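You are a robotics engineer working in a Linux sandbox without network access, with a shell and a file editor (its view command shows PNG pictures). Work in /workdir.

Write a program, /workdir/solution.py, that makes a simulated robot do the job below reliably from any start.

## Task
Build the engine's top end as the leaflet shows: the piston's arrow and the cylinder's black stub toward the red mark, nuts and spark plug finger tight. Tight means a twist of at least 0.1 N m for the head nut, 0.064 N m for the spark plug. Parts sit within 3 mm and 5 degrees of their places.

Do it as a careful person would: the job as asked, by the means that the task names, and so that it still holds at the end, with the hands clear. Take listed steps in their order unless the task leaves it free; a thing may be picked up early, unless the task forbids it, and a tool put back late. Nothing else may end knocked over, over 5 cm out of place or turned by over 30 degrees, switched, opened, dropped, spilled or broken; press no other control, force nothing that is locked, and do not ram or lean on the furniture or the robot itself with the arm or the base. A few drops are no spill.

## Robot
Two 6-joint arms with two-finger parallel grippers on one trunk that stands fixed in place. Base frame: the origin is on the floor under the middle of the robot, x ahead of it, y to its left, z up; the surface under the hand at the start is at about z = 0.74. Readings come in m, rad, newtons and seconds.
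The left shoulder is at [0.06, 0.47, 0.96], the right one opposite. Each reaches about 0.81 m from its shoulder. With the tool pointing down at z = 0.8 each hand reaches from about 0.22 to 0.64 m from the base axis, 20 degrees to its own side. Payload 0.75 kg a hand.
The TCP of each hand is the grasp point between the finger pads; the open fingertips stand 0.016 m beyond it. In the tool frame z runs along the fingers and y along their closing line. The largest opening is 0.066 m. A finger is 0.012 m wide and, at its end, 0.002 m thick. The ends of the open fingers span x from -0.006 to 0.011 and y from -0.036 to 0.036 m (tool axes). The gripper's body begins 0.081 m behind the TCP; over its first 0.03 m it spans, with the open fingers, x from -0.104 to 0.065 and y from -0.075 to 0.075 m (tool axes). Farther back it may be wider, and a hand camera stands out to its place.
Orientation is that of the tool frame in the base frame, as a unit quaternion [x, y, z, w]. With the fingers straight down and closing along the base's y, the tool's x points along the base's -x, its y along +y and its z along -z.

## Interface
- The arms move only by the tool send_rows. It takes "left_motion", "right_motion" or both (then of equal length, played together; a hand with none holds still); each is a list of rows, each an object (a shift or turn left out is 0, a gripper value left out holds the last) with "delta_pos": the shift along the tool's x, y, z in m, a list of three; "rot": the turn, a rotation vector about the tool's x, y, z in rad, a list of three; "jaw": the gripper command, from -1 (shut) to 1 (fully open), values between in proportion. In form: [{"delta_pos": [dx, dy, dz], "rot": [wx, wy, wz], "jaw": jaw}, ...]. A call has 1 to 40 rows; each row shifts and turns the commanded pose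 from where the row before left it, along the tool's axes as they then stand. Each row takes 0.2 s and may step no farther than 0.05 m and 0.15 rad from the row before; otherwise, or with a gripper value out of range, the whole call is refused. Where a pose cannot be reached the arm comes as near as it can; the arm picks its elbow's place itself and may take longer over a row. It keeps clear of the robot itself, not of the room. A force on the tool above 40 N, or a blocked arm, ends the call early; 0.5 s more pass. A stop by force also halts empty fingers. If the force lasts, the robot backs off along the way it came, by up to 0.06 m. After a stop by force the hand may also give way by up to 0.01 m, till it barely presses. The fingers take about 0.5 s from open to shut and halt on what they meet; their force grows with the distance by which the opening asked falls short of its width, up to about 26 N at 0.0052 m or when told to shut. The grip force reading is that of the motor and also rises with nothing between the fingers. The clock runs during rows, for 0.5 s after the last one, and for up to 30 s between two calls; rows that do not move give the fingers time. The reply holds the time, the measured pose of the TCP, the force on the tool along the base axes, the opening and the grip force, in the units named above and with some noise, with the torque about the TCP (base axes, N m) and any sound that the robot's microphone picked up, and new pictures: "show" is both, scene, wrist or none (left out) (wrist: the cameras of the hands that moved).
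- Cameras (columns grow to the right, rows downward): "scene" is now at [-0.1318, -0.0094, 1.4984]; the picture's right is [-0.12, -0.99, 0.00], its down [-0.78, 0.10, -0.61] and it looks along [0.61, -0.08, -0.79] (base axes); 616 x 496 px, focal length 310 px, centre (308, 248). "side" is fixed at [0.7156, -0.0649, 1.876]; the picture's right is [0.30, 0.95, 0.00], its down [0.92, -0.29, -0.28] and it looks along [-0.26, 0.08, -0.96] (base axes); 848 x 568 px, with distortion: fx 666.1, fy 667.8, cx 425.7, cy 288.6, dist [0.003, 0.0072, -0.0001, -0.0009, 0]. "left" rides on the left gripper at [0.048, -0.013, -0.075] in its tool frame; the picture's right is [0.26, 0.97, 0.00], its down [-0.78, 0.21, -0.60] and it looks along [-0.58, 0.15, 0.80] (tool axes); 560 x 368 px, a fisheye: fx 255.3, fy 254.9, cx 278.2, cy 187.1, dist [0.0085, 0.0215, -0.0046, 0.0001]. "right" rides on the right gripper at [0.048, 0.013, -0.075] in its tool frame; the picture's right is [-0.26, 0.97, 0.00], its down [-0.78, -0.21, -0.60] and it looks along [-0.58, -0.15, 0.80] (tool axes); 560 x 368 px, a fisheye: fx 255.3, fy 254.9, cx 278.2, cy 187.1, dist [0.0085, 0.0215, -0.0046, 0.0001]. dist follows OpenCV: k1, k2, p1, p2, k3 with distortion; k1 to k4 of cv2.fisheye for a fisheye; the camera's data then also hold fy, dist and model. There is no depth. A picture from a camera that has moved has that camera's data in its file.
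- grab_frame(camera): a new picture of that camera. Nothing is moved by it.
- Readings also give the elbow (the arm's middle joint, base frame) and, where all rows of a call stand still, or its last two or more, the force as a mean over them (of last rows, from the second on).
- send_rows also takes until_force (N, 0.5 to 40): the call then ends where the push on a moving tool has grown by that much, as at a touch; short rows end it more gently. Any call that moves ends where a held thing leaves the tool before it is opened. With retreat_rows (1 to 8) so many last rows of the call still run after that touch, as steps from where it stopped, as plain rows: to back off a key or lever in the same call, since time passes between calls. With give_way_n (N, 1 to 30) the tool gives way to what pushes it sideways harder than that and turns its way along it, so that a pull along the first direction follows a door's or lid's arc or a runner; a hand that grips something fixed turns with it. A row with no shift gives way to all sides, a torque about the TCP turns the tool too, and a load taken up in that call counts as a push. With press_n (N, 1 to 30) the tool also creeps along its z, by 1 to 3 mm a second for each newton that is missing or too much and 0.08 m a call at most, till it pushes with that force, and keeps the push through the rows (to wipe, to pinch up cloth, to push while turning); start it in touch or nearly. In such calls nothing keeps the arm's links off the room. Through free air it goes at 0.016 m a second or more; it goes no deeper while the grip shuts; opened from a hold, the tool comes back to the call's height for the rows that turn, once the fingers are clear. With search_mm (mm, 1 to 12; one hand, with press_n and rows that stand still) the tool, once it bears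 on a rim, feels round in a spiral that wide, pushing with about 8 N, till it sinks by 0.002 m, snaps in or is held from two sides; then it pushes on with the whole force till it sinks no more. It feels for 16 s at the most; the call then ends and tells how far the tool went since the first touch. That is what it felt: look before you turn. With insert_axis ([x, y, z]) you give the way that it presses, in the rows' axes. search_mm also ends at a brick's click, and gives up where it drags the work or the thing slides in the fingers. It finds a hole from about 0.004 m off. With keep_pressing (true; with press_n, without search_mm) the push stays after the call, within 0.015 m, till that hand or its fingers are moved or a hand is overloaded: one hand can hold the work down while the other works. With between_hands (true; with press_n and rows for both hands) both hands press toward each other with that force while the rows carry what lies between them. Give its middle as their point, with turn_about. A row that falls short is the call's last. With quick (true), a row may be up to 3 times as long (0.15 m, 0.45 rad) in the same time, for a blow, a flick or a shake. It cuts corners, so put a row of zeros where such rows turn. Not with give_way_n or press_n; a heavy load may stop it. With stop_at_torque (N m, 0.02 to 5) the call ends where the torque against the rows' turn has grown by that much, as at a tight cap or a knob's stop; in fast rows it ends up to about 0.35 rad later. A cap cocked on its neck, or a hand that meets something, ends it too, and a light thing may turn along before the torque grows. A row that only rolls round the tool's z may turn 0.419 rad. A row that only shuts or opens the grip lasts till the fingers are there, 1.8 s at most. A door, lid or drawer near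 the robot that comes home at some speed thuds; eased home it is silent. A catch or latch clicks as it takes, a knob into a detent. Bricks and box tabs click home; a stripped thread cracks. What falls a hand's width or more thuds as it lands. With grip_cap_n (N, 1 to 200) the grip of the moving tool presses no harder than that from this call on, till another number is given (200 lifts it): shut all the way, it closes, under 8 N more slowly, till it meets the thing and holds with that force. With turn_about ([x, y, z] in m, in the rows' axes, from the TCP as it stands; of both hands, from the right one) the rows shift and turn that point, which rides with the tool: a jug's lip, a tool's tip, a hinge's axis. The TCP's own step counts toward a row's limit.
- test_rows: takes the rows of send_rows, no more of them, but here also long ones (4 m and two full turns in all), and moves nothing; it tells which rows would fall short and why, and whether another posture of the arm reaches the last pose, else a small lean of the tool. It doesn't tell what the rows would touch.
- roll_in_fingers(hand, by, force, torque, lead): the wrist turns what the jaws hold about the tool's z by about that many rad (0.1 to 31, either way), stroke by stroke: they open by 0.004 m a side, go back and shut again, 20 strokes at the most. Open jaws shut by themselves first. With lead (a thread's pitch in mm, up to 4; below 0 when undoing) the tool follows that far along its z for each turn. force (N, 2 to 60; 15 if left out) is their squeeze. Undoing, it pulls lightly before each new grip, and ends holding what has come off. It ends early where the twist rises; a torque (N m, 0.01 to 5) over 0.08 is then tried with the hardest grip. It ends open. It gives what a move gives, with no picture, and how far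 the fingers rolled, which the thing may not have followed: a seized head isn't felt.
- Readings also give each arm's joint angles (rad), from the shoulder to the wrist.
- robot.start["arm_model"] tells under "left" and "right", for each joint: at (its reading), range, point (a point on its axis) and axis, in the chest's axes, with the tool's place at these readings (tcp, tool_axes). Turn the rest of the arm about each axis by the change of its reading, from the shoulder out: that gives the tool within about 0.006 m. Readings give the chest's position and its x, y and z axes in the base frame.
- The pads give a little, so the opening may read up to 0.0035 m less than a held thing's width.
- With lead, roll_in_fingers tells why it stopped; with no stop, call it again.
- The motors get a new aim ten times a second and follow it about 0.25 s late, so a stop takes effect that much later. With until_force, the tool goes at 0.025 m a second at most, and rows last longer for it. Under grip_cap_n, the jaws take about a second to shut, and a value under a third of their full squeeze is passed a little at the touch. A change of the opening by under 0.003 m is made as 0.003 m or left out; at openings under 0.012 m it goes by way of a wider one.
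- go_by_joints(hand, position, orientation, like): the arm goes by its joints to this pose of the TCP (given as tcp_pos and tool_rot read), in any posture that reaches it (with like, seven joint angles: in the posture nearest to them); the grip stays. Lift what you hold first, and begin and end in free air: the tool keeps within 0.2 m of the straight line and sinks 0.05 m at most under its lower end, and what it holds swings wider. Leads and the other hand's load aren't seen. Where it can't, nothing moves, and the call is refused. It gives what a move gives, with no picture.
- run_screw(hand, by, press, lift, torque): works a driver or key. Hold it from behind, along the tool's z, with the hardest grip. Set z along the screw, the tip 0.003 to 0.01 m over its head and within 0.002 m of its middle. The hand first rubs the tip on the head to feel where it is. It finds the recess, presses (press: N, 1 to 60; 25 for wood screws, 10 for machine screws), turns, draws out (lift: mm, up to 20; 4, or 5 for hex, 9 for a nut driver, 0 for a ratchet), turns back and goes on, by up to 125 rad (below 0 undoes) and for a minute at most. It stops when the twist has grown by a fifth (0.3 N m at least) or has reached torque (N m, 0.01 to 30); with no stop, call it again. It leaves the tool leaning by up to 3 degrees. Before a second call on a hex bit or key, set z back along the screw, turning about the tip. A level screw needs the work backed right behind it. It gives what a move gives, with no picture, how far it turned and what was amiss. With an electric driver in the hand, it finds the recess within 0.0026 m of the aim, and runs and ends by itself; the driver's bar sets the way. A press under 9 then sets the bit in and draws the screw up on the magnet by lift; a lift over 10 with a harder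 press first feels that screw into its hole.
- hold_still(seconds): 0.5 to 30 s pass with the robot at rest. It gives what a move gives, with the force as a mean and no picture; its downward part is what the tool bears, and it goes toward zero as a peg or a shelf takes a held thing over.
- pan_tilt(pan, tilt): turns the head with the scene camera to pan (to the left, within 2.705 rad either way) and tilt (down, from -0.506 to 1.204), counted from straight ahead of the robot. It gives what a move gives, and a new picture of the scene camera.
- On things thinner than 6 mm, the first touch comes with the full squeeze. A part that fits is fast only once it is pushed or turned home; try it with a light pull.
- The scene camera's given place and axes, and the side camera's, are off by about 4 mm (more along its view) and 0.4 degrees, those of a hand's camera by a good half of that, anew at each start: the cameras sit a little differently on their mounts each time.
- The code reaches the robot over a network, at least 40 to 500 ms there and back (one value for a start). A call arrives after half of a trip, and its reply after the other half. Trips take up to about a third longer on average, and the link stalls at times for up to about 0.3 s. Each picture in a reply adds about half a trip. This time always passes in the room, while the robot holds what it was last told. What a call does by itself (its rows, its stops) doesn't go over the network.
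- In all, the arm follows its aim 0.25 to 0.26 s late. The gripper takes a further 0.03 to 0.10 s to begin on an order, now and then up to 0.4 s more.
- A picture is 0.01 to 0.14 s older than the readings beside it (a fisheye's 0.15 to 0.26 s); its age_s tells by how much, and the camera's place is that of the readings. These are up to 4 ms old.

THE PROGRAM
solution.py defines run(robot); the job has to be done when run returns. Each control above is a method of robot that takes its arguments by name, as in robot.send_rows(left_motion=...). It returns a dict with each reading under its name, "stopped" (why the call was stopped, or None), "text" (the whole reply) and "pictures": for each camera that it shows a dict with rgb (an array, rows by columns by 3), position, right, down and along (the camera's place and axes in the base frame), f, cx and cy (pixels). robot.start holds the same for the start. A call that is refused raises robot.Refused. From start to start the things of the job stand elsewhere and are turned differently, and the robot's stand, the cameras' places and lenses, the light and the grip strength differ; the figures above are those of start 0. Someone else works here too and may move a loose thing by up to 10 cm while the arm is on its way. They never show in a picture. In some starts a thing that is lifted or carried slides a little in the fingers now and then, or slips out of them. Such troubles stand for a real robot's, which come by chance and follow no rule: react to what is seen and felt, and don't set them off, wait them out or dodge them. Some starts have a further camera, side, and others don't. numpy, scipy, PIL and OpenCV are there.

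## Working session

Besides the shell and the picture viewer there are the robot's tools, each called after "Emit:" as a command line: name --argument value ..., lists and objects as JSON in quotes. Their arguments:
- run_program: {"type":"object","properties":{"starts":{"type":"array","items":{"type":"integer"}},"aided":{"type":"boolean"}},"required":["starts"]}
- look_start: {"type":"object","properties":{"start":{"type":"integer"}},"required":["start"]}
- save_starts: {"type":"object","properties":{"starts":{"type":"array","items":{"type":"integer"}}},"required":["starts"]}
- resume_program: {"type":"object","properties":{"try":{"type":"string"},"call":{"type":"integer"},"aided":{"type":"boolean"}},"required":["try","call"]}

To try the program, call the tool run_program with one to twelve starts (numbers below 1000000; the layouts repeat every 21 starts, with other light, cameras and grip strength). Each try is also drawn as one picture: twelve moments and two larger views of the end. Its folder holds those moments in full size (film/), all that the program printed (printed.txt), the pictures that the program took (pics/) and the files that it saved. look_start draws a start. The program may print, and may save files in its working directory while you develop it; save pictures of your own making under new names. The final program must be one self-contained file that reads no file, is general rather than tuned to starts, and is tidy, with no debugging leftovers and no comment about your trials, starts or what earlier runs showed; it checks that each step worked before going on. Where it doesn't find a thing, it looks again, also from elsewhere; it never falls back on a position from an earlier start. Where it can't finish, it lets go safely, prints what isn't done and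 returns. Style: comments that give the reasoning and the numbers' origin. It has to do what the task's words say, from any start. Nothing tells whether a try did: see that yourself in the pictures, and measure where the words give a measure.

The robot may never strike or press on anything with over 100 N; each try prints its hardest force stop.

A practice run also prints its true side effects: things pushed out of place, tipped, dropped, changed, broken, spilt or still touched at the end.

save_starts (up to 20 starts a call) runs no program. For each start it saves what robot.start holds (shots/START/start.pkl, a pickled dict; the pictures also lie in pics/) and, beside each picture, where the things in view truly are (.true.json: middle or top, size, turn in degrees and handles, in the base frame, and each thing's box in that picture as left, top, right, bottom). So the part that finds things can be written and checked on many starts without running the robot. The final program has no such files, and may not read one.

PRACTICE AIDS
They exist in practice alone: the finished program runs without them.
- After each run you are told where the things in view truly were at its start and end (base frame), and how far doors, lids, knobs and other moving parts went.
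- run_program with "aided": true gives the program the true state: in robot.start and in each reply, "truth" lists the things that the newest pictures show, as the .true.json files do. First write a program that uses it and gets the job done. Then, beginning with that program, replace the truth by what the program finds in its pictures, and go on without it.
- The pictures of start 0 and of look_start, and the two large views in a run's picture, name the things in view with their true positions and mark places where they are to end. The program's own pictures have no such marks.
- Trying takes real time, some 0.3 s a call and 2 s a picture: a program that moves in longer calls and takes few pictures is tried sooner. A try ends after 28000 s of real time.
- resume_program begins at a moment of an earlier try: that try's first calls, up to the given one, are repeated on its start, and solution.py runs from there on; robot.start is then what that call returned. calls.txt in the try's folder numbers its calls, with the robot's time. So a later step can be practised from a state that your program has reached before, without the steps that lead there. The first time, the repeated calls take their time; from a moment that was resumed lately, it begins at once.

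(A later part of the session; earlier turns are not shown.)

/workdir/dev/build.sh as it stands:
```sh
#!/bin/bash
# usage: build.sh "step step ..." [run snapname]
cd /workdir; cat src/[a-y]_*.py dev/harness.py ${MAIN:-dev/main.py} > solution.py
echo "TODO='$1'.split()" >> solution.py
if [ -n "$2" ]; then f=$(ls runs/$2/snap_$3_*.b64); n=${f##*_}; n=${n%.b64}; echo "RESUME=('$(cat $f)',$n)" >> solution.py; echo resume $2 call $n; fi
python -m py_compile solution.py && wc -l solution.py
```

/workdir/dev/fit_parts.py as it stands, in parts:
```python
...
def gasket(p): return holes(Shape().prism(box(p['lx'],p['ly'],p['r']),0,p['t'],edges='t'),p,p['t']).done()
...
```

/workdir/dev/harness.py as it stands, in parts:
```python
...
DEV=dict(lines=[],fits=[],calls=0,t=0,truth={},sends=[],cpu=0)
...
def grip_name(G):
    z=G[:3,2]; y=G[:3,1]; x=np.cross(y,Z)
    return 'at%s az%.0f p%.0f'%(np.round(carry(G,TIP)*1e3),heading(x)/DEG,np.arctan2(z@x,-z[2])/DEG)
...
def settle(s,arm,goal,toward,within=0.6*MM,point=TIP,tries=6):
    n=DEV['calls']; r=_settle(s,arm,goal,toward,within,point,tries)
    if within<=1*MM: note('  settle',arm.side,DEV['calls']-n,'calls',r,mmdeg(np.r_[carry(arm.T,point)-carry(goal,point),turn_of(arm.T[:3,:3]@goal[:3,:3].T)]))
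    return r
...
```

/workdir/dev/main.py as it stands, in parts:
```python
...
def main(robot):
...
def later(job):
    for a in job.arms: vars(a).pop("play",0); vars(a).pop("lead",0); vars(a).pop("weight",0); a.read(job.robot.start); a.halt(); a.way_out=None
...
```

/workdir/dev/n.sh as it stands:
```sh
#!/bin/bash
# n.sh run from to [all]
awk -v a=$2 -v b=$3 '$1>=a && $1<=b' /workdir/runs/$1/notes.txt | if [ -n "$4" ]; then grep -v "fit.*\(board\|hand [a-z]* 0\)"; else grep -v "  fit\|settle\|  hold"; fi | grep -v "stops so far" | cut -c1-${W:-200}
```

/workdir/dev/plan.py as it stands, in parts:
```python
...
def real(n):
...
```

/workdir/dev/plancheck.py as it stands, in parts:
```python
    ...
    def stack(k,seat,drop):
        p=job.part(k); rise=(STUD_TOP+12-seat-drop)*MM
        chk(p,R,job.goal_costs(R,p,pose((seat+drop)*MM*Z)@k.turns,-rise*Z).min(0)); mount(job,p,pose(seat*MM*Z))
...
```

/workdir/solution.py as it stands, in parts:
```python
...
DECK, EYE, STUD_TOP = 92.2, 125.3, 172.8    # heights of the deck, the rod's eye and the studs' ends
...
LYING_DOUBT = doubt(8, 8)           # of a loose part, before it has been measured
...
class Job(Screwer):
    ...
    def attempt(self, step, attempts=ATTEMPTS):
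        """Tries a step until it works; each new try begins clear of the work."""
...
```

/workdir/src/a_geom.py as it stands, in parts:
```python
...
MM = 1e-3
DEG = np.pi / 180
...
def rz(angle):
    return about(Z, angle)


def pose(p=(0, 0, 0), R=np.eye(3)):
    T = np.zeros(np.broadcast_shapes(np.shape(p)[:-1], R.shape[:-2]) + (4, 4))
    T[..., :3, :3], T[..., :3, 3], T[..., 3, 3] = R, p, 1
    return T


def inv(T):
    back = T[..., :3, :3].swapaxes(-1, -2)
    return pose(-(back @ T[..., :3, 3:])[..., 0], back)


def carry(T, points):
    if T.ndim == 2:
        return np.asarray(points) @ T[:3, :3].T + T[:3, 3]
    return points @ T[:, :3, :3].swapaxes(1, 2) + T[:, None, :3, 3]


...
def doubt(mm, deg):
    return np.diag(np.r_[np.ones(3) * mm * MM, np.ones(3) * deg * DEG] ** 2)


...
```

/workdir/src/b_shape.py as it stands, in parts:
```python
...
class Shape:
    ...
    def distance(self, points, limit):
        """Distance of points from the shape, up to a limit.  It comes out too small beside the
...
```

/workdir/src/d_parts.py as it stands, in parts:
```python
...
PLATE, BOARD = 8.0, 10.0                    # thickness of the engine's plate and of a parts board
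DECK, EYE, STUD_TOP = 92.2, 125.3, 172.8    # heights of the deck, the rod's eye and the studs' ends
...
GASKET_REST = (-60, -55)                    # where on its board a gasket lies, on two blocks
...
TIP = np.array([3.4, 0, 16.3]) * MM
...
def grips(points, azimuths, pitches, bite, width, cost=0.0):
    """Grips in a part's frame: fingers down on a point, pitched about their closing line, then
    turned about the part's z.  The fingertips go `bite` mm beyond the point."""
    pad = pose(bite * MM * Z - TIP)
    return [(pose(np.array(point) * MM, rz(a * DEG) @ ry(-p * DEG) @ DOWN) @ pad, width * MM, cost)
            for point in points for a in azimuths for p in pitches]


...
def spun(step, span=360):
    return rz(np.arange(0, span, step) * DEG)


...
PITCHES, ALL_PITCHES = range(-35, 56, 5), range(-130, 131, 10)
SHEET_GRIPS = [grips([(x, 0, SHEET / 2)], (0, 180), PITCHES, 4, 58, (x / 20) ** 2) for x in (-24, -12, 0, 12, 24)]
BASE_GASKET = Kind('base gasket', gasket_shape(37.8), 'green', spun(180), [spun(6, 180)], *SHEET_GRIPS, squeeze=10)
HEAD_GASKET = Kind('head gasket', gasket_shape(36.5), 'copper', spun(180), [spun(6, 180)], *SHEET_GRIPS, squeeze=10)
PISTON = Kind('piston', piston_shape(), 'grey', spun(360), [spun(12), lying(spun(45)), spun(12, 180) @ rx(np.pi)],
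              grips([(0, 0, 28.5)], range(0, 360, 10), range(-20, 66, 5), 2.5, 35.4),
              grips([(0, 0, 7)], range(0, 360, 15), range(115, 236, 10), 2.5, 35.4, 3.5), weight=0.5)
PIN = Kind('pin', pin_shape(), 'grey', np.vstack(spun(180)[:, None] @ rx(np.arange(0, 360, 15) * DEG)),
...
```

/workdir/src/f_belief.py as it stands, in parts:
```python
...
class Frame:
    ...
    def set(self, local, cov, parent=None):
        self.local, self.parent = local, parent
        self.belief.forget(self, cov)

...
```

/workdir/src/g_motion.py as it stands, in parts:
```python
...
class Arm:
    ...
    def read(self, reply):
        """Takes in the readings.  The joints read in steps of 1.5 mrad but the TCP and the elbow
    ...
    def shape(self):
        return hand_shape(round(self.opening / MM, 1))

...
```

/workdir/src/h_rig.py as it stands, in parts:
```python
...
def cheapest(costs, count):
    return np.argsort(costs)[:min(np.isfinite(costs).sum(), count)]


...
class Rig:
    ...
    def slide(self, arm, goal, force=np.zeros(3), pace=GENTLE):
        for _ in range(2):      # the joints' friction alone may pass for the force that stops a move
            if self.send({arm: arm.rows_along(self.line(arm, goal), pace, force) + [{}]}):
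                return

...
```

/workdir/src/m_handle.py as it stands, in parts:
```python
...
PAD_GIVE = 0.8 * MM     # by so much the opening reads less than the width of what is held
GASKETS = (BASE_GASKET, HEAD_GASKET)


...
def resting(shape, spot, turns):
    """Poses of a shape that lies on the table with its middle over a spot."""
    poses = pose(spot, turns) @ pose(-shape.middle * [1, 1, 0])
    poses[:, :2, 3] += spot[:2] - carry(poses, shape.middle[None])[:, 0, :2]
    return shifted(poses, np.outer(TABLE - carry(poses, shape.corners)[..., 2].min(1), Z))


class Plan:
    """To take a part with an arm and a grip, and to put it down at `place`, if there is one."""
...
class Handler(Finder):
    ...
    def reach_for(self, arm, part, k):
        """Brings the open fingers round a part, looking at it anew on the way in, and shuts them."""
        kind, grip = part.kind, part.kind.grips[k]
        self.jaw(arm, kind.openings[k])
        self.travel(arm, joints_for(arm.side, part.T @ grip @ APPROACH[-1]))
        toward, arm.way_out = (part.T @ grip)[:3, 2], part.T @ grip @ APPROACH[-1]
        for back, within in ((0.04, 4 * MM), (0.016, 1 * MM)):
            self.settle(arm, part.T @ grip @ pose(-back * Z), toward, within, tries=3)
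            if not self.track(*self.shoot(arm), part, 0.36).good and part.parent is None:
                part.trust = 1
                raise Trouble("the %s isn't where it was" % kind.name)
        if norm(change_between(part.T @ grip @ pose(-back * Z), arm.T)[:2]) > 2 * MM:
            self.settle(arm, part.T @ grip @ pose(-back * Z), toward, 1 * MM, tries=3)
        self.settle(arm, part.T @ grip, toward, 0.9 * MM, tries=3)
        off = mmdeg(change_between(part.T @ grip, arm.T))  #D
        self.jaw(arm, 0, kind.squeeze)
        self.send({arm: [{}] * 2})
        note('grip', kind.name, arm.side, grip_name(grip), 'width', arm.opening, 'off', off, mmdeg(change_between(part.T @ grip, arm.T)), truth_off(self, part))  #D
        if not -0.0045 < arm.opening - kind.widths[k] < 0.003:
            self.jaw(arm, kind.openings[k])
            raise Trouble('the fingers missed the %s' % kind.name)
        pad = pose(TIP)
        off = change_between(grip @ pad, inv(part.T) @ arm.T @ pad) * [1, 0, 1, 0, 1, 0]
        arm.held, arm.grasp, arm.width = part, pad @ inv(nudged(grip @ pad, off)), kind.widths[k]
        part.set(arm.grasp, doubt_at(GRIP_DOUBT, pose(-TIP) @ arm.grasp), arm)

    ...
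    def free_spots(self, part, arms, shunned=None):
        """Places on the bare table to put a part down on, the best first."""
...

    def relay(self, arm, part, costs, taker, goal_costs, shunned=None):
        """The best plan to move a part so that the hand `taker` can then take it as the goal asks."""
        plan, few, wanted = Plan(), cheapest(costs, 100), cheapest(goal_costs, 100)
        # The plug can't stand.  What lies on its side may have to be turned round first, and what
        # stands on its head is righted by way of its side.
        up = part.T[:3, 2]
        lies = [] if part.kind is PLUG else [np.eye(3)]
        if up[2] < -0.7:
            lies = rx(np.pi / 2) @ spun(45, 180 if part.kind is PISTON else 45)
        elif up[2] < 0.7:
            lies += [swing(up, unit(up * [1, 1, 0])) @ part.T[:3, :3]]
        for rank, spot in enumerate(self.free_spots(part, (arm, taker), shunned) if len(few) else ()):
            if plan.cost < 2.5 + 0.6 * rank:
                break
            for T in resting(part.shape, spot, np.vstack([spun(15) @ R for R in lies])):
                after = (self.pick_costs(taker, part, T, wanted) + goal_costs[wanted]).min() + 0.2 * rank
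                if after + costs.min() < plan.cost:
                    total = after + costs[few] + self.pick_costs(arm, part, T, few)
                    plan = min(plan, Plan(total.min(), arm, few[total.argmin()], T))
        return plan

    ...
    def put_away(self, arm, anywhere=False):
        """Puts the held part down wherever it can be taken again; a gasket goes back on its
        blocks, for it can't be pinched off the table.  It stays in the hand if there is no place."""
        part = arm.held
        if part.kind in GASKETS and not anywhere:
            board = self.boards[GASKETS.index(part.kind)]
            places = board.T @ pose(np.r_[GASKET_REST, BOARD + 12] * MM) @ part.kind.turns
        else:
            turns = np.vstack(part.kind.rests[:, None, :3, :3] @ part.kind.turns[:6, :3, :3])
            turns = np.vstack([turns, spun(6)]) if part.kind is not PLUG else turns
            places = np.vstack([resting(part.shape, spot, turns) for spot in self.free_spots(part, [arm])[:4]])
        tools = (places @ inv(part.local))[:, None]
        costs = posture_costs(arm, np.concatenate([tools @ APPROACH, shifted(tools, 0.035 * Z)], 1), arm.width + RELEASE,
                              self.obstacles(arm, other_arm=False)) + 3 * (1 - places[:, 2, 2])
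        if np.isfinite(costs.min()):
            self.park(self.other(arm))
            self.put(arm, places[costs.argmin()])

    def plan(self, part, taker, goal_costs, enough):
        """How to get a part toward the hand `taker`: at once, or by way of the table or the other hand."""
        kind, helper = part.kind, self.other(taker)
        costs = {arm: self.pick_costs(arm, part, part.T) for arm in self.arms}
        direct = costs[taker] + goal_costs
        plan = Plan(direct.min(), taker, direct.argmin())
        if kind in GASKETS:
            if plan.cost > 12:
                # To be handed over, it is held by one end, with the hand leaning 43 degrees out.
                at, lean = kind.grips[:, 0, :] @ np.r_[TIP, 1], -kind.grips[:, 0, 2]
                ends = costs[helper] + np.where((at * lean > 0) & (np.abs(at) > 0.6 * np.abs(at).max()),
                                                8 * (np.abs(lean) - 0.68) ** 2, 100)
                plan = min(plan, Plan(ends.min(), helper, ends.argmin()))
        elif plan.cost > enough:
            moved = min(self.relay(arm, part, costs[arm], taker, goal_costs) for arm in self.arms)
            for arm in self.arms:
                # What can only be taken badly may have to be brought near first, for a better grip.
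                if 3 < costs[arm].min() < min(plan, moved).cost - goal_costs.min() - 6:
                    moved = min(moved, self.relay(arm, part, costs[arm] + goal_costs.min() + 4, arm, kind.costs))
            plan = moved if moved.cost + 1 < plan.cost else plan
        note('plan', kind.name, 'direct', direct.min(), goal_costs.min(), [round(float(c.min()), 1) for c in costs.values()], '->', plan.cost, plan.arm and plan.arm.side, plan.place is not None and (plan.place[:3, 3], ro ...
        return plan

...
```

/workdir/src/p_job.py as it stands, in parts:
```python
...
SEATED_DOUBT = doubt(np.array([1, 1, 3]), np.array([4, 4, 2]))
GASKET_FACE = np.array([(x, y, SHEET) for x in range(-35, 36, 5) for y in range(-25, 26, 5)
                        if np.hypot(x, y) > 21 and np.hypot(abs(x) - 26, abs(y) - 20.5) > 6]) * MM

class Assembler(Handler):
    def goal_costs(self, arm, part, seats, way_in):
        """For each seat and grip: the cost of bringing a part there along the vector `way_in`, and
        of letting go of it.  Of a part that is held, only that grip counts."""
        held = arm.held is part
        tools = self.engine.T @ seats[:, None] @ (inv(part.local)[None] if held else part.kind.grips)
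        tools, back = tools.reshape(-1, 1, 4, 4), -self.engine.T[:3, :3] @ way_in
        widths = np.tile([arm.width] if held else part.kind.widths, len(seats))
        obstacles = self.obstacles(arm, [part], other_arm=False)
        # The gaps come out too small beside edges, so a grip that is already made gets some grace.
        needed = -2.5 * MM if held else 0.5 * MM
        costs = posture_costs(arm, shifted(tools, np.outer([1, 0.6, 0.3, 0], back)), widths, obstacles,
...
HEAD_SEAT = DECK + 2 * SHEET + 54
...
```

Emit:
resume_program --try "018_start56" --call 55 --aided true

```text
start 56: the program ran to its end; ended at 416 s after 112 calls; force stops 0; side effects: none; picture: runs/022_start56/film.png
truly, at the start (base frame, m): piston middle [0.466, 0.087, 0.767], turned 84.0 degrees; wrist pin middle [0.379, 0.123, 0.766], turned -84.0 degrees; green base gasket middle [0.363, 0.242, 0.763], turned -84.0 degrees; finned cylinder middle [0.315, -0.02, 0.767], turned -106.0 degrees; copper head gasket middle [0.367, -0.342, 0.763], turned -75.0 degrees; cylinder head middle [0.521, -0.316, 0.761], turned -128.0 degrees; head nut middle [0.308, -0.131, 0.748], turned 76.0 degrees; head nut middle [0.365, -0.42, 0.758], turned 176.0 degrees; head nut middle [0.322, -0.194, 0.748], turned 76.0 degrees; head nut middle [0.413, -0.527, 0.748], turned 18.0 degrees; spark plug middle [0.349, -0.12, 0.748], turned 88.0 degrees; head parts board middle [0.436, -0.386, 0.753], turned -75.0 degrees; piston parts board middle [0.424, 0.188, 0.752], turned -84.0 degrees
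truly, at the end (base frame, m): piston middle [0.466, 0.087, 0.767], turned 84.0 degrees; wrist pin middle [0.379, 0.123, 0.766], turned -84.0 degrees; green base gasket middle [0.363, 0.242, 0.763], turned -84.0 degrees; finned cylinder middle [0.315, -0.02, 0.767], turned -106.0 degrees; copper head gasket middle [0.609, -0.372, 0.741], turned 7.0 degrees; cylinder head middle [0.521, -0.316, 0.761], turned -128.0 degrees; head nut middle [0.308, -0.131, 0.748], turned 76.0 degrees; head nut middle [0.365, -0.42, 0.758], turned 176.0 degrees; head nut middle [0.322, -0.194, 0.748], turned 76.0 degrees; head nut middle [0.413, -0.527, 0.748], turned 18.0 degrees; spark plug middle [0.349, -0.12, 0.748], turned 88.0 degrees; head parts board middle [0.436, -0.386, 0.753], turned -75.0 degrees; piston parts board middle [0.424, 0.188, 0.752], turned -84.0 degrees; folded blue t-shirt middle [0.48, 0.754, 0.769], turned -89.0 degrees; folded blue t-shirt middle [0.488, 0.745, 0.749], turned -91.0 degrees
 167  416 END cpu 13.07
```

```bash
cd /workdir; W=200 dev/n.sh 022_start56 50 170 | grep -v "settle\|inspect"
```

```text
  58  156   spotted 058_right head gasket 0.83 TRUE [245. -97.  23.] yaw -75.0/104 tilt 0/1 est-true [ 0.8 -1.5  0.5]
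  62  165 plan head gasket direct 0.2475 0 [inf, 0.2] -> 0.2475 right False TRUE [246. -97.  23.] yaw -75.0/104 tilt 0/0 est-true [ 0.8 -1.4  0.2]
  73  191 grip head gasket right at[ 0.  0. -3.] az180 p0 width 0.0574 off [-0.2 -0.2 -0.6 -0.0 0.1 0.2] [0.1 -0.3 0.5 -0.1 -0.0 0.2] TRUE [246. -97.  23.] yaw -75.0/104 tilt 0/0 est-true [ 0.7 -1.3  
  75  195 spot [ 0.607 -0.38   0.74 ]
  85  221 lies [ 0.608 -0.38   0.741] TRUE [278. 145.   1.] yaw 10.0/10 tilt 0/0 est-true [ 0.1 -3.5  0.8]
  85  221 costs [0.649   inf]
  94  245 down [1.6 -1.9 0.4 -0.0 0.2 0.1]
  96  248 pinch 0 2 0.0574 [-0.5 1.3 0.6 0.0 -0.1 -0.0] [-21.8, -3.7, 10.5]
  98  252 lifted 0.0574 TRUE [276. 146.  23.] yaw 10.0/10 tilt 0/0 est-true [ -1.   -5.6 -21.1]
 105  269 lies [ 0.608 -0.379  0.741] TRUE [277. 145.   1.] yaw 10.0/10 tilt 0/0 est-true [ 0.3 -3.6  0.9]
 105  269 costs [0.696   inf]
 112  286 down [2.7 -0.9 0.9 -0.2 0.9 0.4]
 114  291 pinch 0 6 0.0574 [-0.3 -1.0 0.9 -0.2 0.1 0.6] [2.9, 0.4, 18.7]
 116  296 lifted 0.0574 TRUE [278. 147.  22.] yaw 9.0/10 tilt 0/0 est-true [ -1.8  -2.6 -20.1]
 123  312 lies [ 0.612 -0.379  0.741] TRUE [277. 149.   1.] yaw 10.0/9 tilt 0/0 est-true [-0.4 -3.9  1.1]
 123  312 costs [0.097   inf]
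 131  330 down [2.4 0.6 -0.1 -0.0 0.5 0.2]
 133  333 pinch 20 4 0.0574 [0.3 -1.7 0.5 -0.0 0.0 -0.1] [-13.1, -1.8, 13.7]
 134  338 STOPPED stopped in row 16 (right hand): the held thing left the tool; the comm [-0.4, -0.1, 0.1] [0.7, -0.4, 0.4]
 136  341 lifted 0 TRUE [275. 147.   1.] yaw 8.0/9 tilt 0/0 est-true [ 1.5 -5.8  1. ]
 143  359 lies [ 0.61  -0.376  0.741] TRUE [275. 147.   1.] yaw 8.0/7 tilt 0/0 est-true [ 0.  -3.1  0.9]
 143  359 costs [inf inf]
 147  368 lies [ 0.61  -0.376  0.741] TRUE [275. 147.   1.] yaw 8.0/7 tilt 0/0 est-true [-0.1 -3.2  0.8]
 147  368 costs [0.121   inf]
 158  395 down [1.3 0.2 -0.4 -0.2 0.1 0.1]
 160  398 pinch 20 0.5 0.0574 [-0.1 -1.2 0.6 -0.2 -0.4 -0.4] [-0.9, -0.1, 8.8]
 161  402 STOPPED stopped in row 10 (right hand): the held thing left the tool; the comm [0.3, 0.1, -1.0] [0.6, 0.5, 1.2]
 163  405 lifted 0 TRUE [274. 146.   1.] yaw 7.0/7 tilt 0/0 est-true [ 0.8 -4.1  0.9]
 167  416 END cpu 13.07
```

```bash
cd /workdir; python - <<'E'
def sub(f,a,b,n=1):
    s=open(f).read(); assert s.count(a)>=1,(f,a); assert n!=1 or s.count(a)==1,(f,a,s.count(a)); open(f,'w').write(s.replace(a,b))
sub('src/d_parts.py',"""for x in (-24, -12, 0, 12, 24)]
""","""for x in (-24, -12, 0, 12, 24)]
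# A gasket that has fallen flat is caught by the very ends of upright fingers, pressed on the top
# beside it.  That hold only does to carry it to an edge.
PINCH = 20.0
SHEET_GRIPS += [grips([(0, 0, 0)], (0, 180), [pitch], 0, 58, PINCH + abs(pitch)) for pitch in (-3, 0, 3, 6)]
""")
sub('src/m_handle.py',"""        self.settle(arm, part.T @ grip, toward, 0.9 * MM, tries=3)
""","""        if kind.costs[k] < PINCH:
            self.settle(arm, part.T @ grip, toward, 0.9 * MM, tries=3)
        else:
            self.settle(arm, part.T @ grip @ pose(-0.006 * Z), toward, 0.9 * MM, tries=3)
            self.slide(arm, part.T @ grip @ pose(0.001 * Z), 3 * toward)
""")
sub('src/m_handle.py','''    def relay(self, arm, part, costs, taker, goal_costs, shunned=None):
        """The best plan to move a part so that the hand `taker` can then take it as the goal asks."""
        plan, few, wanted = Plan(), cheapest(costs, 100), cheapest(goal_costs, 100)
        # The plug''','''    def ledges(self, gasket):
        """Free places where the fingers can get past a gasket's edges: on a pair of blocks, or
        jutting out over the edge of a board."""
        places = [pose(np.r_[GASKET_REST, BOARD + 12] * MM)]
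        places += [pose(R=rz(a * DEG)) @ pose(np.array([half - 8, y, BOARD]) * MM)
                   for a, half in ((0, 115), (90, 105), (180, 115), (270, 105)) for y in range(-70, 71, 35)]
        places = np.array([board.T @ T for board in self.boards if board.trust for T in places])
        face = carry(places, GASKET_FACE * [1.2, 1.2, 1]).reshape(-1, 3)
        gaps = np.min([t.shape.distance(carry(inv(t.T), face), 0.004) for t in self.things
                       if t is not gasket and t not in self.boards], axis=0)
        gaps = np.min([gaps] + [4 * b.shape.distance(carry(inv(b.T), face), 0.004) for b in self.boards], axis=0)
        return np.vstack(places[gaps.reshape(len(places), -1).min(1) > 0.003, None] @ gasket.kind.turns)

    def places(self, part, arms, shunned):
        """Groups of poses that a loose part may be moved to, the best first."""
        if part.kind in GASKETS:
            return [self.ledges(part)]
        # The plug''')
sub('src/m_handle.py','''        for rank, spot in enumerate(self.free_spots(part, (arm, taker), shunned) if len(few) else ()):
            if plan.cost < 2.5 + 0.6 * rank:
                break
            for T in resting(part.shape, spot, np.vstack([spun(15) @ R for R in lies])):
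''','''        turns = np.vstack([spun(15) @ R for R in lies])
        return [resting(part.shape, spot, turns) for spot in self.free_spots(part, arms, shunned)]

    def relay(self, arm, part, costs, taker, goal_costs, shunned=None):
        """The best plan to move a part so that the hand `taker` can then take it as the goal asks."""
        plan, few, wanted = Plan(), cheapest(costs, 100), cheapest(goal_costs, 100)
        for rank, group in enumerate(self.places(part, (arm, taker), shunned) if len(few) else ()):
            if plan.cost < 2.5 + 0.6 * rank:
                break
            for T in group:
''')
sub('src/m_handle.py','''        """Puts the held part down wherever it can be taken again; a gasket goes back on its
        blocks, for it can't be pinched off the table.  It stays in the hand if there is no place."""
        part = arm.held
        if part.kind in GASKETS and not anywhere:
            board = self.boards[GASKETS.index(part.kind)]
            places = board.T @ pose(np.r_[GASKET_REST, BOARD + 12] * MM) @ part.kind.turns
        else:
''','''        """Puts the held part down where it can be taken again; it stays in the hand if there is
        no such place."""
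        part = arm.held
        if part.kind in GASKETS and not anywhere:
            places = self.ledges(part)
        else:
''')
sub('src/m_handle.py','''        if kind in GASKETS:
            if plan.cost > 12:
                # To be handed over, it is held by one end, with the hand leaning 43 degrees out.
                at, lean = kind.grips[:, 0, :] @ np.r_[TIP, 1], -kind.grips[:, 0, 2]
                ends = costs[helper] + np.where((at * lean > 0) & (np.abs(at) > 0.6 * np.abs(at).max()),
                                                8 * (np.abs(lean) - 0.68) ** 2, 100)
                plan = min(plan, Plan(ends.min(), helper, ends.argmin()))
        elif plan.cost > enough:
''','''        if kind in GASKETS:
            if plan.cost > 12:
                # To be handed over, it is held by one end, with the hand leaning 43 degrees out.
                at, lean = kind.grips[:, 0, :] @ np.r_[TIP, 1], -kind.grips[:, 0, 2]
                ends = costs[helper] + np.where((at * lean > 0) & (np.abs(at) > 0.6 * np.abs(at).max()),
                                                8 * (np.abs(lean) - 0.68) ** 2, 100)
                plan = min(plan, Plan(ends.min(), helper, ends.argmin()))
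            if plan.cost > PINCH:
                plan = min(plan, self.relay(taker, part, costs[taker], taker, goal_costs),
                           self.relay(helper, part, costs[helper], taker, goal_costs),
                           self.relay(helper, part, costs[helper] + 8, helper, kind.costs))
        elif plan.cost > enough:
''')
s=open('src/p_job.py').read()
a=s.index('GASKET_FACE ='); b=s.index('\n\n\nclass Assembler')
face=s[a:b]; open('src/p_job.py','w').write(s[:a].rstrip('\n')+s[b:])
sub('src/m_handle.py',"GASKETS = (BASE_GASKET, HEAD_GASKET)\n","GASKETS = (BASE_GASKET, HEAD_GASKET)\n"+face+"\n")
E
cat > /tmp/t7.py <<'E'
exec(open('/workdir/dev/plan.py').read())
for n in (14,2,5):
  job=real(n)
  for kind,seat in ((HEAD_GASKET,HEAD_SEAT),(BASE_GASKET,DECK)):
    p=job.part(kind); T0=p.T; print(len(job.ledges(p)))
    gc=job.goal_costs(job.right,p,pose((seat+8)*MM*Z)@kind.turns,-0.06*Z).min(0)+kind.costs
    spots=job.free_spots(p,[job.right])[:2]+job.free_spots(p,[job.left])[:1]+job.free_spots(p,job.arms)[:1]
    for T in [T0]+[pose(s,rz(1.0)) for s in spots]+[T0@pose((0.0,0.07,-0.012))]:
        p.set(T,doubt(1,1)); t0=time.time(); pl=job.plan(p,job.right,gc,gc.min()+3)
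        print(n,T[:3,3],DEV['lines'][-1][10:],'%.1fs'%(time.time()-t0),pl.grip is not None and grip_name(kind.grips[pl.grip]))
    p.set(T0,doubt(1,1))
E
OMP_NUM_THREADS=1 python /tmp/t7.py
```

```text
26
14 [ 0.368 -0.344  0.763] plan head gasket direct 0.4182 0.02001 [inf, 0.2] -> 0.4182 right False  0.1s at[-1.  0. -3.] az0 p-20
14 [ 0.61 -0.38  0.74] plan head gasket direct 45.91 0.02001 [inf, 23.6] -> 44.29 right (array([ 0.368, -0.345,  0.761]), 104)  0.4s at[0. 0. 0.] az180 p0
14 [ 0.61 -0.24  0.74] plan head gasket direct 50 0.02001 [inf, 27.7] -> 48.37 right (array([ 0.368, -0.345,  0.761]), 104)  0.4s at[0. 0. 0.] az180 p0
14 [0.47 0.42 0.74] plan head gasket direct inf 0.02001 [23.0, inf] -> 58.14 left (array([0.488, 0.3  , 0.749]), -84)  0.8s at[0. 0. 0.] az0 p0
14 [0.59 0.   0.74] plan head gasket direct inf 0.02001 [inf, inf] -> inf right False  0.0s at[-26.   0.  -3.] az0 p-35
14 [ 0.3   -0.361  0.751] plan head gasket direct 11.8 0.02001 [inf, 10.0] -> 11.8 right False  0.0s at[12.  0. -3.] az0 p0
26
14 [0.368 0.24  0.761] plan base gasket direct inf 0.4617 [0.2, inf] -> 2.031 left False  0.1s at[-22.  -0.  -3.] az180 p-35
14 [ 0.61 -0.38  0.74] plan base gasket direct 44.47 0.4617 [inf, 23.6] -> 44.47 right False  0.3s at[0. 0. 0.] az180 p0
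14 [ 0.61 -0.24  0.74] plan base gasket direct 48.56 0.4617 [inf, 27.7] -> 48.56 right False  0.3s at[0. 0. 0.] az180 p0
14 [0.47 0.42 0.74] plan base gasket direct inf 0.4617 [23.0, inf] -> 51.49 left (array([0.368, 0.24 , 0.761]), 96)  0.7s at[0. 0. 0.] az180 p0
14 [0.59 0.   0.74] plan base gasket direct inf 0.4617 [inf, inf] -> inf right False  0.0s at[-26.   0.  -3.] az0 p-35
14 [0.298 0.233 0.749] plan base gasket direct inf 0.4617 [21.9, inf] -> 50.4 left (array([0.368, 0.24 , 0.761]), 96)  0.7s at[0. 0. 0.] az180 p0
24
2 [ 0.572 -0.242  0.763] plan head gasket direct 2.485 1.486 [inf, 0.5] -> 2.485 right False  0.1s at[ 3.  0. -2.] az0 p55
2 [ 0.41 -0.24  0.74] plan head gasket direct inf 1.486 [inf, 23.0] -> 46.47 right (array([ 0.573, -0.243,  0.762]), -86)  0.2s at[0. 0. 0.] az0 p0
2 [ 0.43 -0.42  0.74] plan head gasket direct inf 1.486 [inf, 23.0] -> 46.47 right (array([ 0.573, -0.243,  0.762]), -86)  0.2s at[0. 0. 0.] az0 p0
2 [0.49 0.44 0.74] plan head gasket direct inf 1.486 [23.0, inf] -> 59.69 left (array([0.589, 0.309, 0.749]), -101)  0.4s at[0. 0. 0.] az180 p0
2 [ 0.41 -0.2   0.74] plan head gasket direct inf 1.486 [inf, 23.0] -> 46.47 right (array([ 0.573, -0.243,  0.762]), -86)  0.2s at[0. 0. 0.] az0 p0
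2 [ 0.503 -0.247  0.75 ] plan head gasket direct inf 1.486 [inf, 22.1] -> 45.6 right (array([ 0.573, -0.243,  0.762]), 94)  0.2s at[0. 0. 0.] az180 p0
24
2 [0.491 0.281 0.762] plan base gasket direct inf 2.019 [0.2, inf] -> 1.986 left False  0.1s at[21.  0. -2.] az180 p40
2 [ 0.41 -0.24  0.74] plan base gasket direct inf 2.019 [inf, 23.0] -> 53.18 right (array([ 0.569, -0.41 ,  0.75 ]), -86)  0.1s at[0. 0. 0.] az0 p0
2 [ 0.43 -0.42  0.74] plan base gasket direct inf 2.019 [inf, 23.0] -> 53.18 right (array([ 0.569, -0.41 ,  0.75 ]), -86)  0.1s at[0. 0. 0.] az0 p0
2 [0.49 0.44 0.74] plan base gasket direct inf 2.019 [23.0, inf] -> 51.49 left (array([0.492, 0.281, 0.76 ]), 79)  0.5s at[0. 0. 0.] az0 p0
2 [ 0.41 -0.2   0.74] plan base gasket direct inf 2.019 [inf, 23.0] -> 53.18 right (array([ 0.569, -0.41 ,  0.75 ]), -86)  0.1s at[0. 0. 0.] az0 p0
2 [0.423 0.295 0.749] plan base gasket direct inf 2.019 [21.2, inf] -> 49.67 left (array([0.492, 0.281, 0.76 ]), 79)  0.5s at[0. 0. 0.] az0 p0
38
5 [ 0.433 -0.241  0.763] plan head gasket direct 0.6403 0.05599 [inf, 0.2] -> 0.6403 right False  0.1s at[ 2. -0. -3.] az180 p-35
5 [ 0.31 -0.04  0.74] plan head gasket direct inf 0.05599 [24.2, 23.0] -> 43.89 right (array([ 0.433, -0.241,  0.761]), 88)  1.4s at[0. 0. 0.] az0 p0
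5 [0.31 0.   0.74] plan head gasket direct inf 0.05599 [23.1, 23.1] -> 44.04 right (array([ 0.433, -0.241,  0.761]), 88)  1.4s at[0. 0. 0.] az0 p0
5 [0.55 0.44 0.74] plan head gasket direct inf 0.05599 [23.0, inf] -> 58.11 left (array([0.518, 0.322, 0.749]), -89)  0.8s at[0. 0. 0.] az180 p0
5 [0.31 0.   0.74] plan head gasket direct inf 0.05599 [23.1, 23.1] -> 44.04 right (array([ 0.433, -0.241,  0.761]), 88)  1.4s at[0. 0. 0.] az0 p0
5 [ 0.363 -0.238  0.75 ] plan head gasket direct inf 0.05599 [inf, inf] -> inf right False  0.0s at[-26.   0.  -3.] az0 p-35
38
5 [0.394 0.273 0.762] plan base gasket direct inf 0.659 [0.2, inf] -> 2.027 left False  0.1s at[-22.  -0.  -3.] az180 p-35
5 [ 0.31 -0.04  0.74] plan base gasket direct 54.97 0.659 [24.2, 23.0] -> 50.33 right (array([ 0.412, -0.407,  0.75 ]), 88)  1.4s at[0. 0. 0.] az0 p0
5 [0.31 0.   0.74] plan base gasket direct 55.35 0.659 [23.1, 23.1] -> 50.47 right (array([ 0.412, -0.407,  0.75 ]), 88)  1.4s at[0. 0. 0.] az0 p0
5 [0.55 0.44 0.74] plan base gasket direct inf 0.659 [23.0, inf] -> 51.49 left (array([0.394, 0.274, 0.761]), 91)  0.9s at[0. 0. 0.] az180 p0
5 [0.31 0.   0.74] plan base gasket direct 55.35 0.659 [23.1, 23.1] -> 50.47 right (array([ 0.412, -0.407,  0.75 ]), 88)  1.4s at[0. 0. 0.] az0 p0
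5 [0.324 0.273 0.75 ] plan base gasket direct inf 0.659 [9.3, inf] -> 17.8 left (array([0.394, 0.274, 0.761]), 91)  0.8s at[ 0.  0. -3.] az180 p0
```

```bash
cd /workdir; python - <<'E'
def sub(f,a,b,n=1):
    s=open(f).read(); assert s.count(a)>=1,(f,a); assert n!=1 or s.count(a)==1,(f,a,s.count(a)); open(f,'w').write(s.replace(a,b))
sub('src/m_handle.py','''                plan = min(plan, self.relay(taker, part, costs[taker], taker, goal_costs),
                           self.relay(helper, part, costs[helper], taker, goal_costs),
                           self.relay(helper, part, costs[helper] + 8, helper, kind.costs))
''','''                # It is moved to a ledge first, if need be to one that only the helper reaches.
                moved = min(self.relay(taker, part, costs[taker], taker, goal_costs),
                            self.relay(helper, part, costs[helper], taker, goal_costs),
                            self.relay(helper, part, costs[helper] + 8, helper, kind.costs))
                plan = moved if moved.cost < plan.cost + PINCH else plan
''')
open('dev/main.py','a').write('''
def flat(job):
    later(job); p=job.part(HEAD_GASKET); p.set(pose((0.58,-0.37,0.8)),LYING_DOUBT); p.trust=0
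    job.attempt(lambda: job.stack(p,DECK,STUD_TOP,8),4)
''')
E
sed -n 76,82p runs/022_start56/calls.txt; cat dev/plancheck.py | head -30; dev/build.sh "0 flat" 018_start56 s1; sed -i 's/^\(RESUME=(.*\),[0-9]*)$/\1,167)/' solution.py
(OMP_NUM_THREADS=1 python dev/plancheck.py $(seq 0 20) > /tmp/plancheck.txt 2>&1 &)
```

```text
76 199.7 s send_rows
77 202.6 s send_rows
78 206.6 s send_rows
79 208.2 s send_rows
80 209.9 s send_rows
81 212.8 s send_rows
82 215.1 s send_rows
exec(open('/workdir/dev/plan.py').read())
def mount(job,p,T): p.set(T,doubt(1,1),job.engine); p.trust=2
V=os.environ.get('V')
for n in map(int,sys.argv[1:]):
    job=real(n); R,L=job.right,job.left; out=[]; t0=time.time()
    def chk(p,arm,g):
        if not p.trust: out.append('%s:unseen'%p.kind.name); return
        g=g+p.kind.costs; pl=job.plan(p,arm,g,g.min()+3)
        out.append('%s:%.1f/%.1f%s'%(p.kind.name[:6].replace(' ',''),g.min(),pl.cost,'' if pl.arm is None else ('-relay'+pl.arm.side[0] if pl.place is not None else '-over' if pl.arm is not arm else '')))
        if V and pl.arm and pl.cost>4.5: print('   ',p.kind.name,pl.arm.side,grip_name(p.kind.grips[pl.grip]),pl.place is not None and (pl.place[:3,3],round(heading(pl.place[:3,0])/DEG)))
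    def stack(k,seat,drop):
        p=job.part(k); rise=(STUD_TOP+12-seat-drop)*MM
        chk(p,R,job.goal_costs(R,p,pose((seat+drop)*MM*Z)@k.turns,-rise*Z).min(0)); mount(job,p,pose(seat*MM*Z))
    stack(BASE_GASKET,DECK,8); stack(PISTON,EYE-PIN_HOLE,4.5)
    p=job.part(PIN); home=pose(EYE*MM*Z,rz(np.pi/2)); chk(p,L,job.goal_costs(L,p,shifted(home,-0.0175*Y)@PIN.turns,0.032*Y).min(0)); mount(job,p,home)
    stack(CYLINDER,DECK+SHEET,-1); stack(HEAD_GASKET,HEAD_SEAT-SHEET,8); stack(HEAD,HEAD_SEAT,-1)
    nuts=sorted([p for p in job.parts if p.kind is NUT],key=lambda nut:abs(norm(nut.middle - SHOULDER['right']) - 0.45) + 0.2 * (nut.T[2, 2] < 0.8) + (not nut.trust))
    for p,at,top,seat,h in [(q,STUDS[k],STUD_TOP,HEAD_SEAT+HEAD_TOP,13) for q,k in zip(nuts,(0,3,1,2))]+[(job.part(PLUG),(0,0),HEAD_SEAT+BOSS,HEAD_SEAT+BOSS-PLUG_THREAD,23)]:
        T=pose(np.r_[at,top]*MM); S=pose(np.r_[at,seat]*MM); chk(p,R,job.stroke_costs(R,p,[T],p.kind.grips,p.kind.widths).min((0,1)))
        o=np.array([g[0] for g in grips([(0,0,h)],[0],PITCHES,2,0)]); c=job.stroke_costs(R,p,[T,S],o,np.full(len(o),p.kind.widths[0])); i=np.unravel_index(c.argmin(),c.shape); out[-1]+='(%.1f L%d p%d)'%(c.min(),i[0],PITCHES[i[2]]); mount(job,p,S)
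    print(n,'%.0fs'%(time.time()-t0),' '.join(out),flush=True)
resume 018_start56 call 55
2769 solution.py
```

Emit:
resume_program --try "022_start56" --call 167 --aided true

```text
start 56: the program ran to its end; ended at 553 s after 48 calls; force stops 0; side effects: none; picture: runs/023_start56/film.png
truly, at the start (base frame, m): piston middle [0.466, 0.087, 0.767], turned 84.0 degrees; wrist pin middle [0.379, 0.123, 0.766], turned -84.0 degrees; green base gasket middle [0.363, 0.242, 0.763], turned -84.0 degrees; finned cylinder middle [0.315, -0.02, 0.767], turned -106.0 degrees; copper head gasket middle [0.367, -0.342, 0.763], turned -75.0 degrees; cylinder head middle [0.521, -0.316, 0.761], turned -128.0 degrees; head nut middle [0.308, -0.131, 0.748], turned 76.0 degrees; head nut middle [0.365, -0.42, 0.758], turned 176.0 degrees; head nut middle [0.322, -0.194, 0.748], turned 76.0 degrees; head nut middle [0.413, -0.527, 0.748], turned 18.0 degrees; spark plug middle [0.349, -0.12, 0.748], turned 88.0 degrees; head parts board middle [0.436, -0.386, 0.753], turned -75.0 degrees; piston parts board middle [0.424, 0.188, 0.752], turned -84.0 degrees
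truly, at the end (base frame, m): piston middle [0.466, 0.087, 0.767], turned 84.0 degrees; wrist pin middle [0.379, 0.123, 0.766], turned -84.0 degrees; green base gasket middle [0.363, 0.242, 0.763], turned -84.0 degrees; finned cylinder middle [0.315, -0.02, 0.767], turned -106.0 degrees; copper head gasket middle [0.464, -0.095, 0.833], turned -90.0 degrees; cylinder head middle [0.521, -0.316, 0.761], turned -128.0 degrees; head nut middle [0.308, -0.131, 0.748], turned 76.0 degrees; head nut middle [0.365, -0.42, 0.758], turned 176.0 degrees; head nut middle [0.322, -0.194, 0.748], turned 76.0 degrees; head nut middle [0.413, -0.527, 0.748], turned 18.0 degrees; spark plug middle [0.349, -0.12, 0.748], turned 88.0 degrees; head parts board middle [0.436, -0.386, 0.753], turned -75.0 degrees; piston parts board middle [0.424, 0.188, 0.752], turned -84.0 degrees; folded blue t-shirt middle [0.48, 0.754, 0.769], turned -89.0 degrees; folded blue t-shirt middle [0.488, 0.745, 0.749], turned -91.0 degrees
trouble: the head gasket has slipped out
 215  553 END cpu 14
```

```bash
cd /workdir; W=230 dev/n.sh 023_start56 160 220 | grep -v "settle\|inspect"; sleep 100; cat /tmp/plancheck.txt | cut -c1-330
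```

```text
 170  422   spotted 170_right head gasket 0.63 TRUE [274. 145.   1.] yaw 7.0/6 tilt 0/2 est-true [-0.3 -4.1  3.7]
 174  431 plan head gasket direct 12.39 0.5172 [inf, 11.0] -> 12.39 right False TRUE [274. 145.   1.] yaw 7.0/-174 tilt 0/0 est-true [ 0.1 -3.5  1.1]
 186  460 grip head gasket right at[ 0.  0. -3.] az180 p0 width 0.0574 off [-0.1 -0.2 -2.5 -0.0 -0.3 0.2] [-3.7 0.2 -2.9 0.1 -1.0 -0.1] TRUE [273. 147.   1.] yaw 7.0/-174 tilt 0/0 est-true [-2.  -4.5  1.1]
 189  465 bring head gasket 1.126
 199  501 align [0.3 0.9 -0.5 -0.0 0.5 0.1] TRUE [ -2.  -3. 176.] yaw -90.0/90 tilt 1/0 est-true [ 2.1 -1.8  1. ]
 204  518 align [-0.5 0.5 -2.1 0.1 0.5 0.3] TRUE [ -1.  -2. 175.] yaw -90.0/90 tilt 1/0 est-true [ 1.5 -1.7  0.4]
 209  536 align [-0.3 -0.6 0.4 -0.3 0.4 0.1] TRUE [ -1.  -2. 177.] yaw -90.0/90 tilt 1/1 est-true [ 2.6 -1.4  0.9]
 210  540 STOPPED stopped in row 5 (right hand): the held thing left the tool; the comma [1.4, -0.3, -0.4] [-11.6, -12.0, -4.8]
 210  540 TROUBLE the head gasket has slipped out
 212  544   colour 212_right 77 0.73907447
 212  544   colour 212_left 52 0.25849244
 213  545 placed [-0.1 0.4 0.3 1.5 -0.1 -179.9] TRUE [-2. -1. 93.] yaw -90.0/90 tilt 0/1 est-true [ 1.5 -1.8  0.2]
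 215  553 END cpu 14
0 22s baseg:0.7/2.0-over piston:1.8/4.6-relayl pin:0.2/0.9 cylind:0.1/2.2-relayl headg:0.7/1.2 head:0.3/0.9 nut:0.3/0.7(0.6 L1 p40) nut:0.3/1.3(0.8 L1 p45) nut:0.1/6.3(0.4 L1 p25) nut:1.5/5.1-relayr(2.0 L0 p35) plug:0.4/3.9(0.6 L1 p40)
1 10s baseg:0.6/2.0-over piston:1.8/2.5 pin:0.2/1.0 cylind:0.0/2.1-relayl headg:0.6/1.0 head:0.2/1.2 nut:0.2/0.7(0.6 L1 p35) nut:0.2/0.9(0.7 L1 p40) nut:0.0/0.5(0.4 L1 p20) nut:1.2/2.4(1.4 L1 p45) plug:0.2/3.6(0.4 L1 p40)
2 19s baseg:2.0/2.0-over piston:1.7/2.1 pin:0.4/inf cylind:4.0/6.2-relayl headg:2.0/3.0 head:1.9/10.6-relayr nut:2.1/2.6(2.1 L0 p45) nut:2.1/2.4(2.2 L0 p45) nut:1.5/2.1(1.9 L0 p35) nut:2.2/2.8(2.7 L0 p50) plug:1.9/5.4-relayr(1.9 L0 p45)
3 10s baseg:0.7/2.0-over piston:1.8/3.0-relayr pin:0.7/1.6 cylind:0.1/9.1-relayl headg:0.7/1.2 head:0.3/1.4 nut:0.3/0.8(0.8 L1 p40) nut:0.3/0.8(0.7 L1 p40) nut:0.0/0.3(0.4 L1 p25) nut:1.1/2.2(1.3 L1 p45) plug:0.2/3.1(0.3 L1 p40)
4 10s baseg:0.7/2.1-over piston:1.8/3.1 pin:0.7/1.4 cylind:0.1/2.2-relayl headg:0.7/1.2 head:0.3/0.9 nut:0.3/0.8(0.8 L1 p40) nut:0.3/0.5(0.7 L1 p40) nut:0.0/0.3(0.4 L1 p25) nut:1.1/3.2(1.3 L1 p45) plug:0.2/2.3-relayr(0.3 L1 p40)
5 11s baseg:0.7/2.0-over piston:1.8/2.5-relayl pin:0.2/0.7 cylind:0.1/3.2-relayl headg:0.7/1.2 head:0.3/0.8 nut:0.3/0.7(0.7 L1 p40) nut:0.3/0.8(0.8 L1 p45) nut:0.1/0.5(0.4 L1 p25) nut:1.5/2.0(2.0 L0 p35) plug:0.4/5.6(0.5 L1 p40)
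6 8s baseg:0.7/2.0-over piston:1.8/4.5 pin:0.2/1.1 cylind:0.0/2.1-relayl headg:0.7/1.2 head:0.2/0.7 nut:0.2/0.8(0.7 L1 p35) nut:0.3/1.0(0.8 L1 p45) nut:0.1/0.3(0.4 L1 p25) nut:1.5/2.4(2.0 L1 p45) plug:0.4/3.5(0.5 L1 p40)
7 14s baseg:0.7/2.0-over piston:1.8/3.0-relayl pin:0.2/0.9 cylind:0.0/2.1-relayl headg:0.6/1.1 head:0.2/11.5 nut:0.2/0.9(0.6 L1 p35) nut:0.2/0.5(0.8 L1 p40) nut:0.0/0.2(0.4 L1 p25) nut:1.5/2.2(1.7 L1 p45) plug:0.3/3.0-relayr(0.4 L1 p40)
8 32s baseg:0.4/2.0-over piston:0.2/0.7-relayr pin:0.8/1.5 cylind:0.0/2.6-relayl headg:0.4/0.6 head:0.1/7.1 nut:0.0/0.1(0.3 L1 p10) nut:0.0/1.0(0.3 L1 p10) nut:0.0/0.2(0.2 L1 p0) nut:0.0/0.2(0.5 L1 p25) plug:0.0/2.6(0.0 L1 p15)
9 14s baseg:0.7/2.0-over piston:1.8/3.0-relayl pin:0.2/0.7 cylind:0.0/2.1-relayl headg:0.6/1.1 head:0.2/0.7 nut:0.2/0.7(0.6 L1 p35) nut:0.2/0.8(0.8 L1 p40) nut:0.1/0.3(0.4 L1 p25) nut:1.5/6.4(1.7 L1 p45) plug:0.3/3.6(0.4 L1 p40)
10 13s baseg:0.3/9.1 piston:0.2/2.4-relayr pin:0.8/1.4 cylind:0.0/2.5-relayl headg:0.4/0.6 head:0.1/0.6 nut:0.0/0.2(0.3 L1 p10) nut:0.0/0.4(0.3 L1 p10) nut:0.0/0.2(0.2 L1 p0) nut:0.0/2.5-relayr(0.4 L1 p25) plug:0.0/3.6(0.0 L1 p15)
11 11s baseg:0.7/2.0-over piston:1.8/2.9-relayl pin:0.2/1.7 cylind:0.0/2.0-relayl headg:0.6/1.1 head:0.2/0.8 nut:0.2/0.4(0.6 L1 p35) nut:0.2/0.7(0.8 L1 p40) nut:0.0/0.2(0.4 L1 p25) nut:1.5/1.7(1.7 L1 p45) plug:0.3/2.5(0.4 L1 p40)
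12 14s baseg:0.4/2.1-over piston:0.3/1.3 pin:0.8/2.6 cylind:0.0/1.9-relayl headg:0.4/0.7 head:0.1/0.6 nut:0.0/0.3(0.3 L1 p10) nut:0.0/2.3(0.3 L1 p10) nut:0.0/2.3(0.2 L1 p0) nut:0.0/3.1(0.5 L1 p30) plug:0.0/3.4(0.0 L1 p20)
13 13s baseg:0.7/2.0-over piston:1.8/3.0-relayl pin:0.2/0.9 cylind:0.0/2.1-relayr headg:0.6/1.1 head:0.2/0.7 nut:0.2/0.7(0.6 L1 p35) nut:0.2/0.7(0.8 L1 p40) nut:0.0/0.9(0.4 L1 p25) nut:1.5/3.6-relayr(1.7 L1 p45) plug:0.3/3.1(0.4 L1 p40)
14 13s baseg:0.5/2.0-over piston:0.8/1.2-relayl pin:0.3/0.9 cylind:0.0/0.8 headg:0.5/0.8 head:0.1/0.7 nut:0.0/0.1(0.4 L1 p25) nut:0.1/0.5(0.4 L1 p25) nut:0.0/0.2(0.3 L1 p5) nut:0.2/2.6(0.6 L1 p35) plug:0.0/3.9(0.1 L1 p30)
15 21s baseg:0.5/2.0-over piston:0.8/1.0-relayr pin:0.3/0.5 cylind:0.0/1.9-relayl headg:0.5/0.8 head:0.1/0.6 nut:0.0/0.3(0.4 L1 p25) nut:0.1/0.5(0.4 L1 p25) nut:0.0/0.1(0.3 L1 p10) nut:0.2/0.4(0.6 L1 p35) plug:0.0/3.5(0.1 L1 p30)
16 17s baseg:0.3/2.0-over piston:0.1/1.8-relayr pin:0.8/4.7 cylind:0.0/1.3 headg:0.3/0.6 head:0.1/0.5 nut:0.0/0.0(0.3 L1 p5) nut:0.0/0.0(0.2 L1 p5) nut:0.0/0.0(0.2 L1 p0) nut:0.0/2.2(0.4 L1 p20) plug:0.0/3.2(0.0 L1 p15)
17 21s baseg:1.8/2.0-over piston:1.7/2.1-relayr pin:0.4/1.5 cylind:3.1/15.5-relayl headg:1.8/2.7 head:1.6/12.0 nut:2.0/2.5(2.1 L0 p45) nut:2.0/2.6(2.2 L0 p45) nut:1.5/2.1(1.7 L1 p45) nut:2.1/3.1(2.6 L0 p50) plug:1.9/9.2-relayr(1.9 L0 p45)
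18 20s baseg:0.7/2.0-over piston:1.8/3.5 pin:0.2/0.9 cylind:0.0/2.1-relayl headg:0.6/1.1 head:0.2/7.4 nut:0.2/1.0(0.6 L1 p35) nut:0.2/0.4(0.8 L1 p40) nut:0.0/0.3(0.4 L1 p25) nut:1.5/2.0(1.7 L1 p45) plug:0.3/2.5(0.4 L1 p40)
19 10s baseg:0.7/2.1-over piston:1.8/3.0 pin:0.2/0.8 cylind:0.0/2.1-relayl headg:0.6/1.1 head:0.2/1.4 nut:0.2/0.7(0.6 L1 p35) nut:0.2/0.8(0.8 L1 p40) nut:0.0/0.2(0.4 L1 p25) nut:1.5/1.9(1.7 L1 p45) plug:0.3/2.5-relayr(0.4 L1 p40)
20 21s baseg:0.7/2.0-over piston:1.7/2.7-relayr pin:0.7/1.5 cylind:0.1/8.0-relayl headg:0.7/1.2 head:0.3/0.8 nut:0.2/0.7(0.7 L1 p40) nut:0.2/0.7(0.6 L1 p40) nut:0.0/5.1-relayr(0.4 L1 p20) nut:0.9/7.4-relayl(1.1 L1 p45) plug:0.1/5.1(0.2 L1 p40)
```

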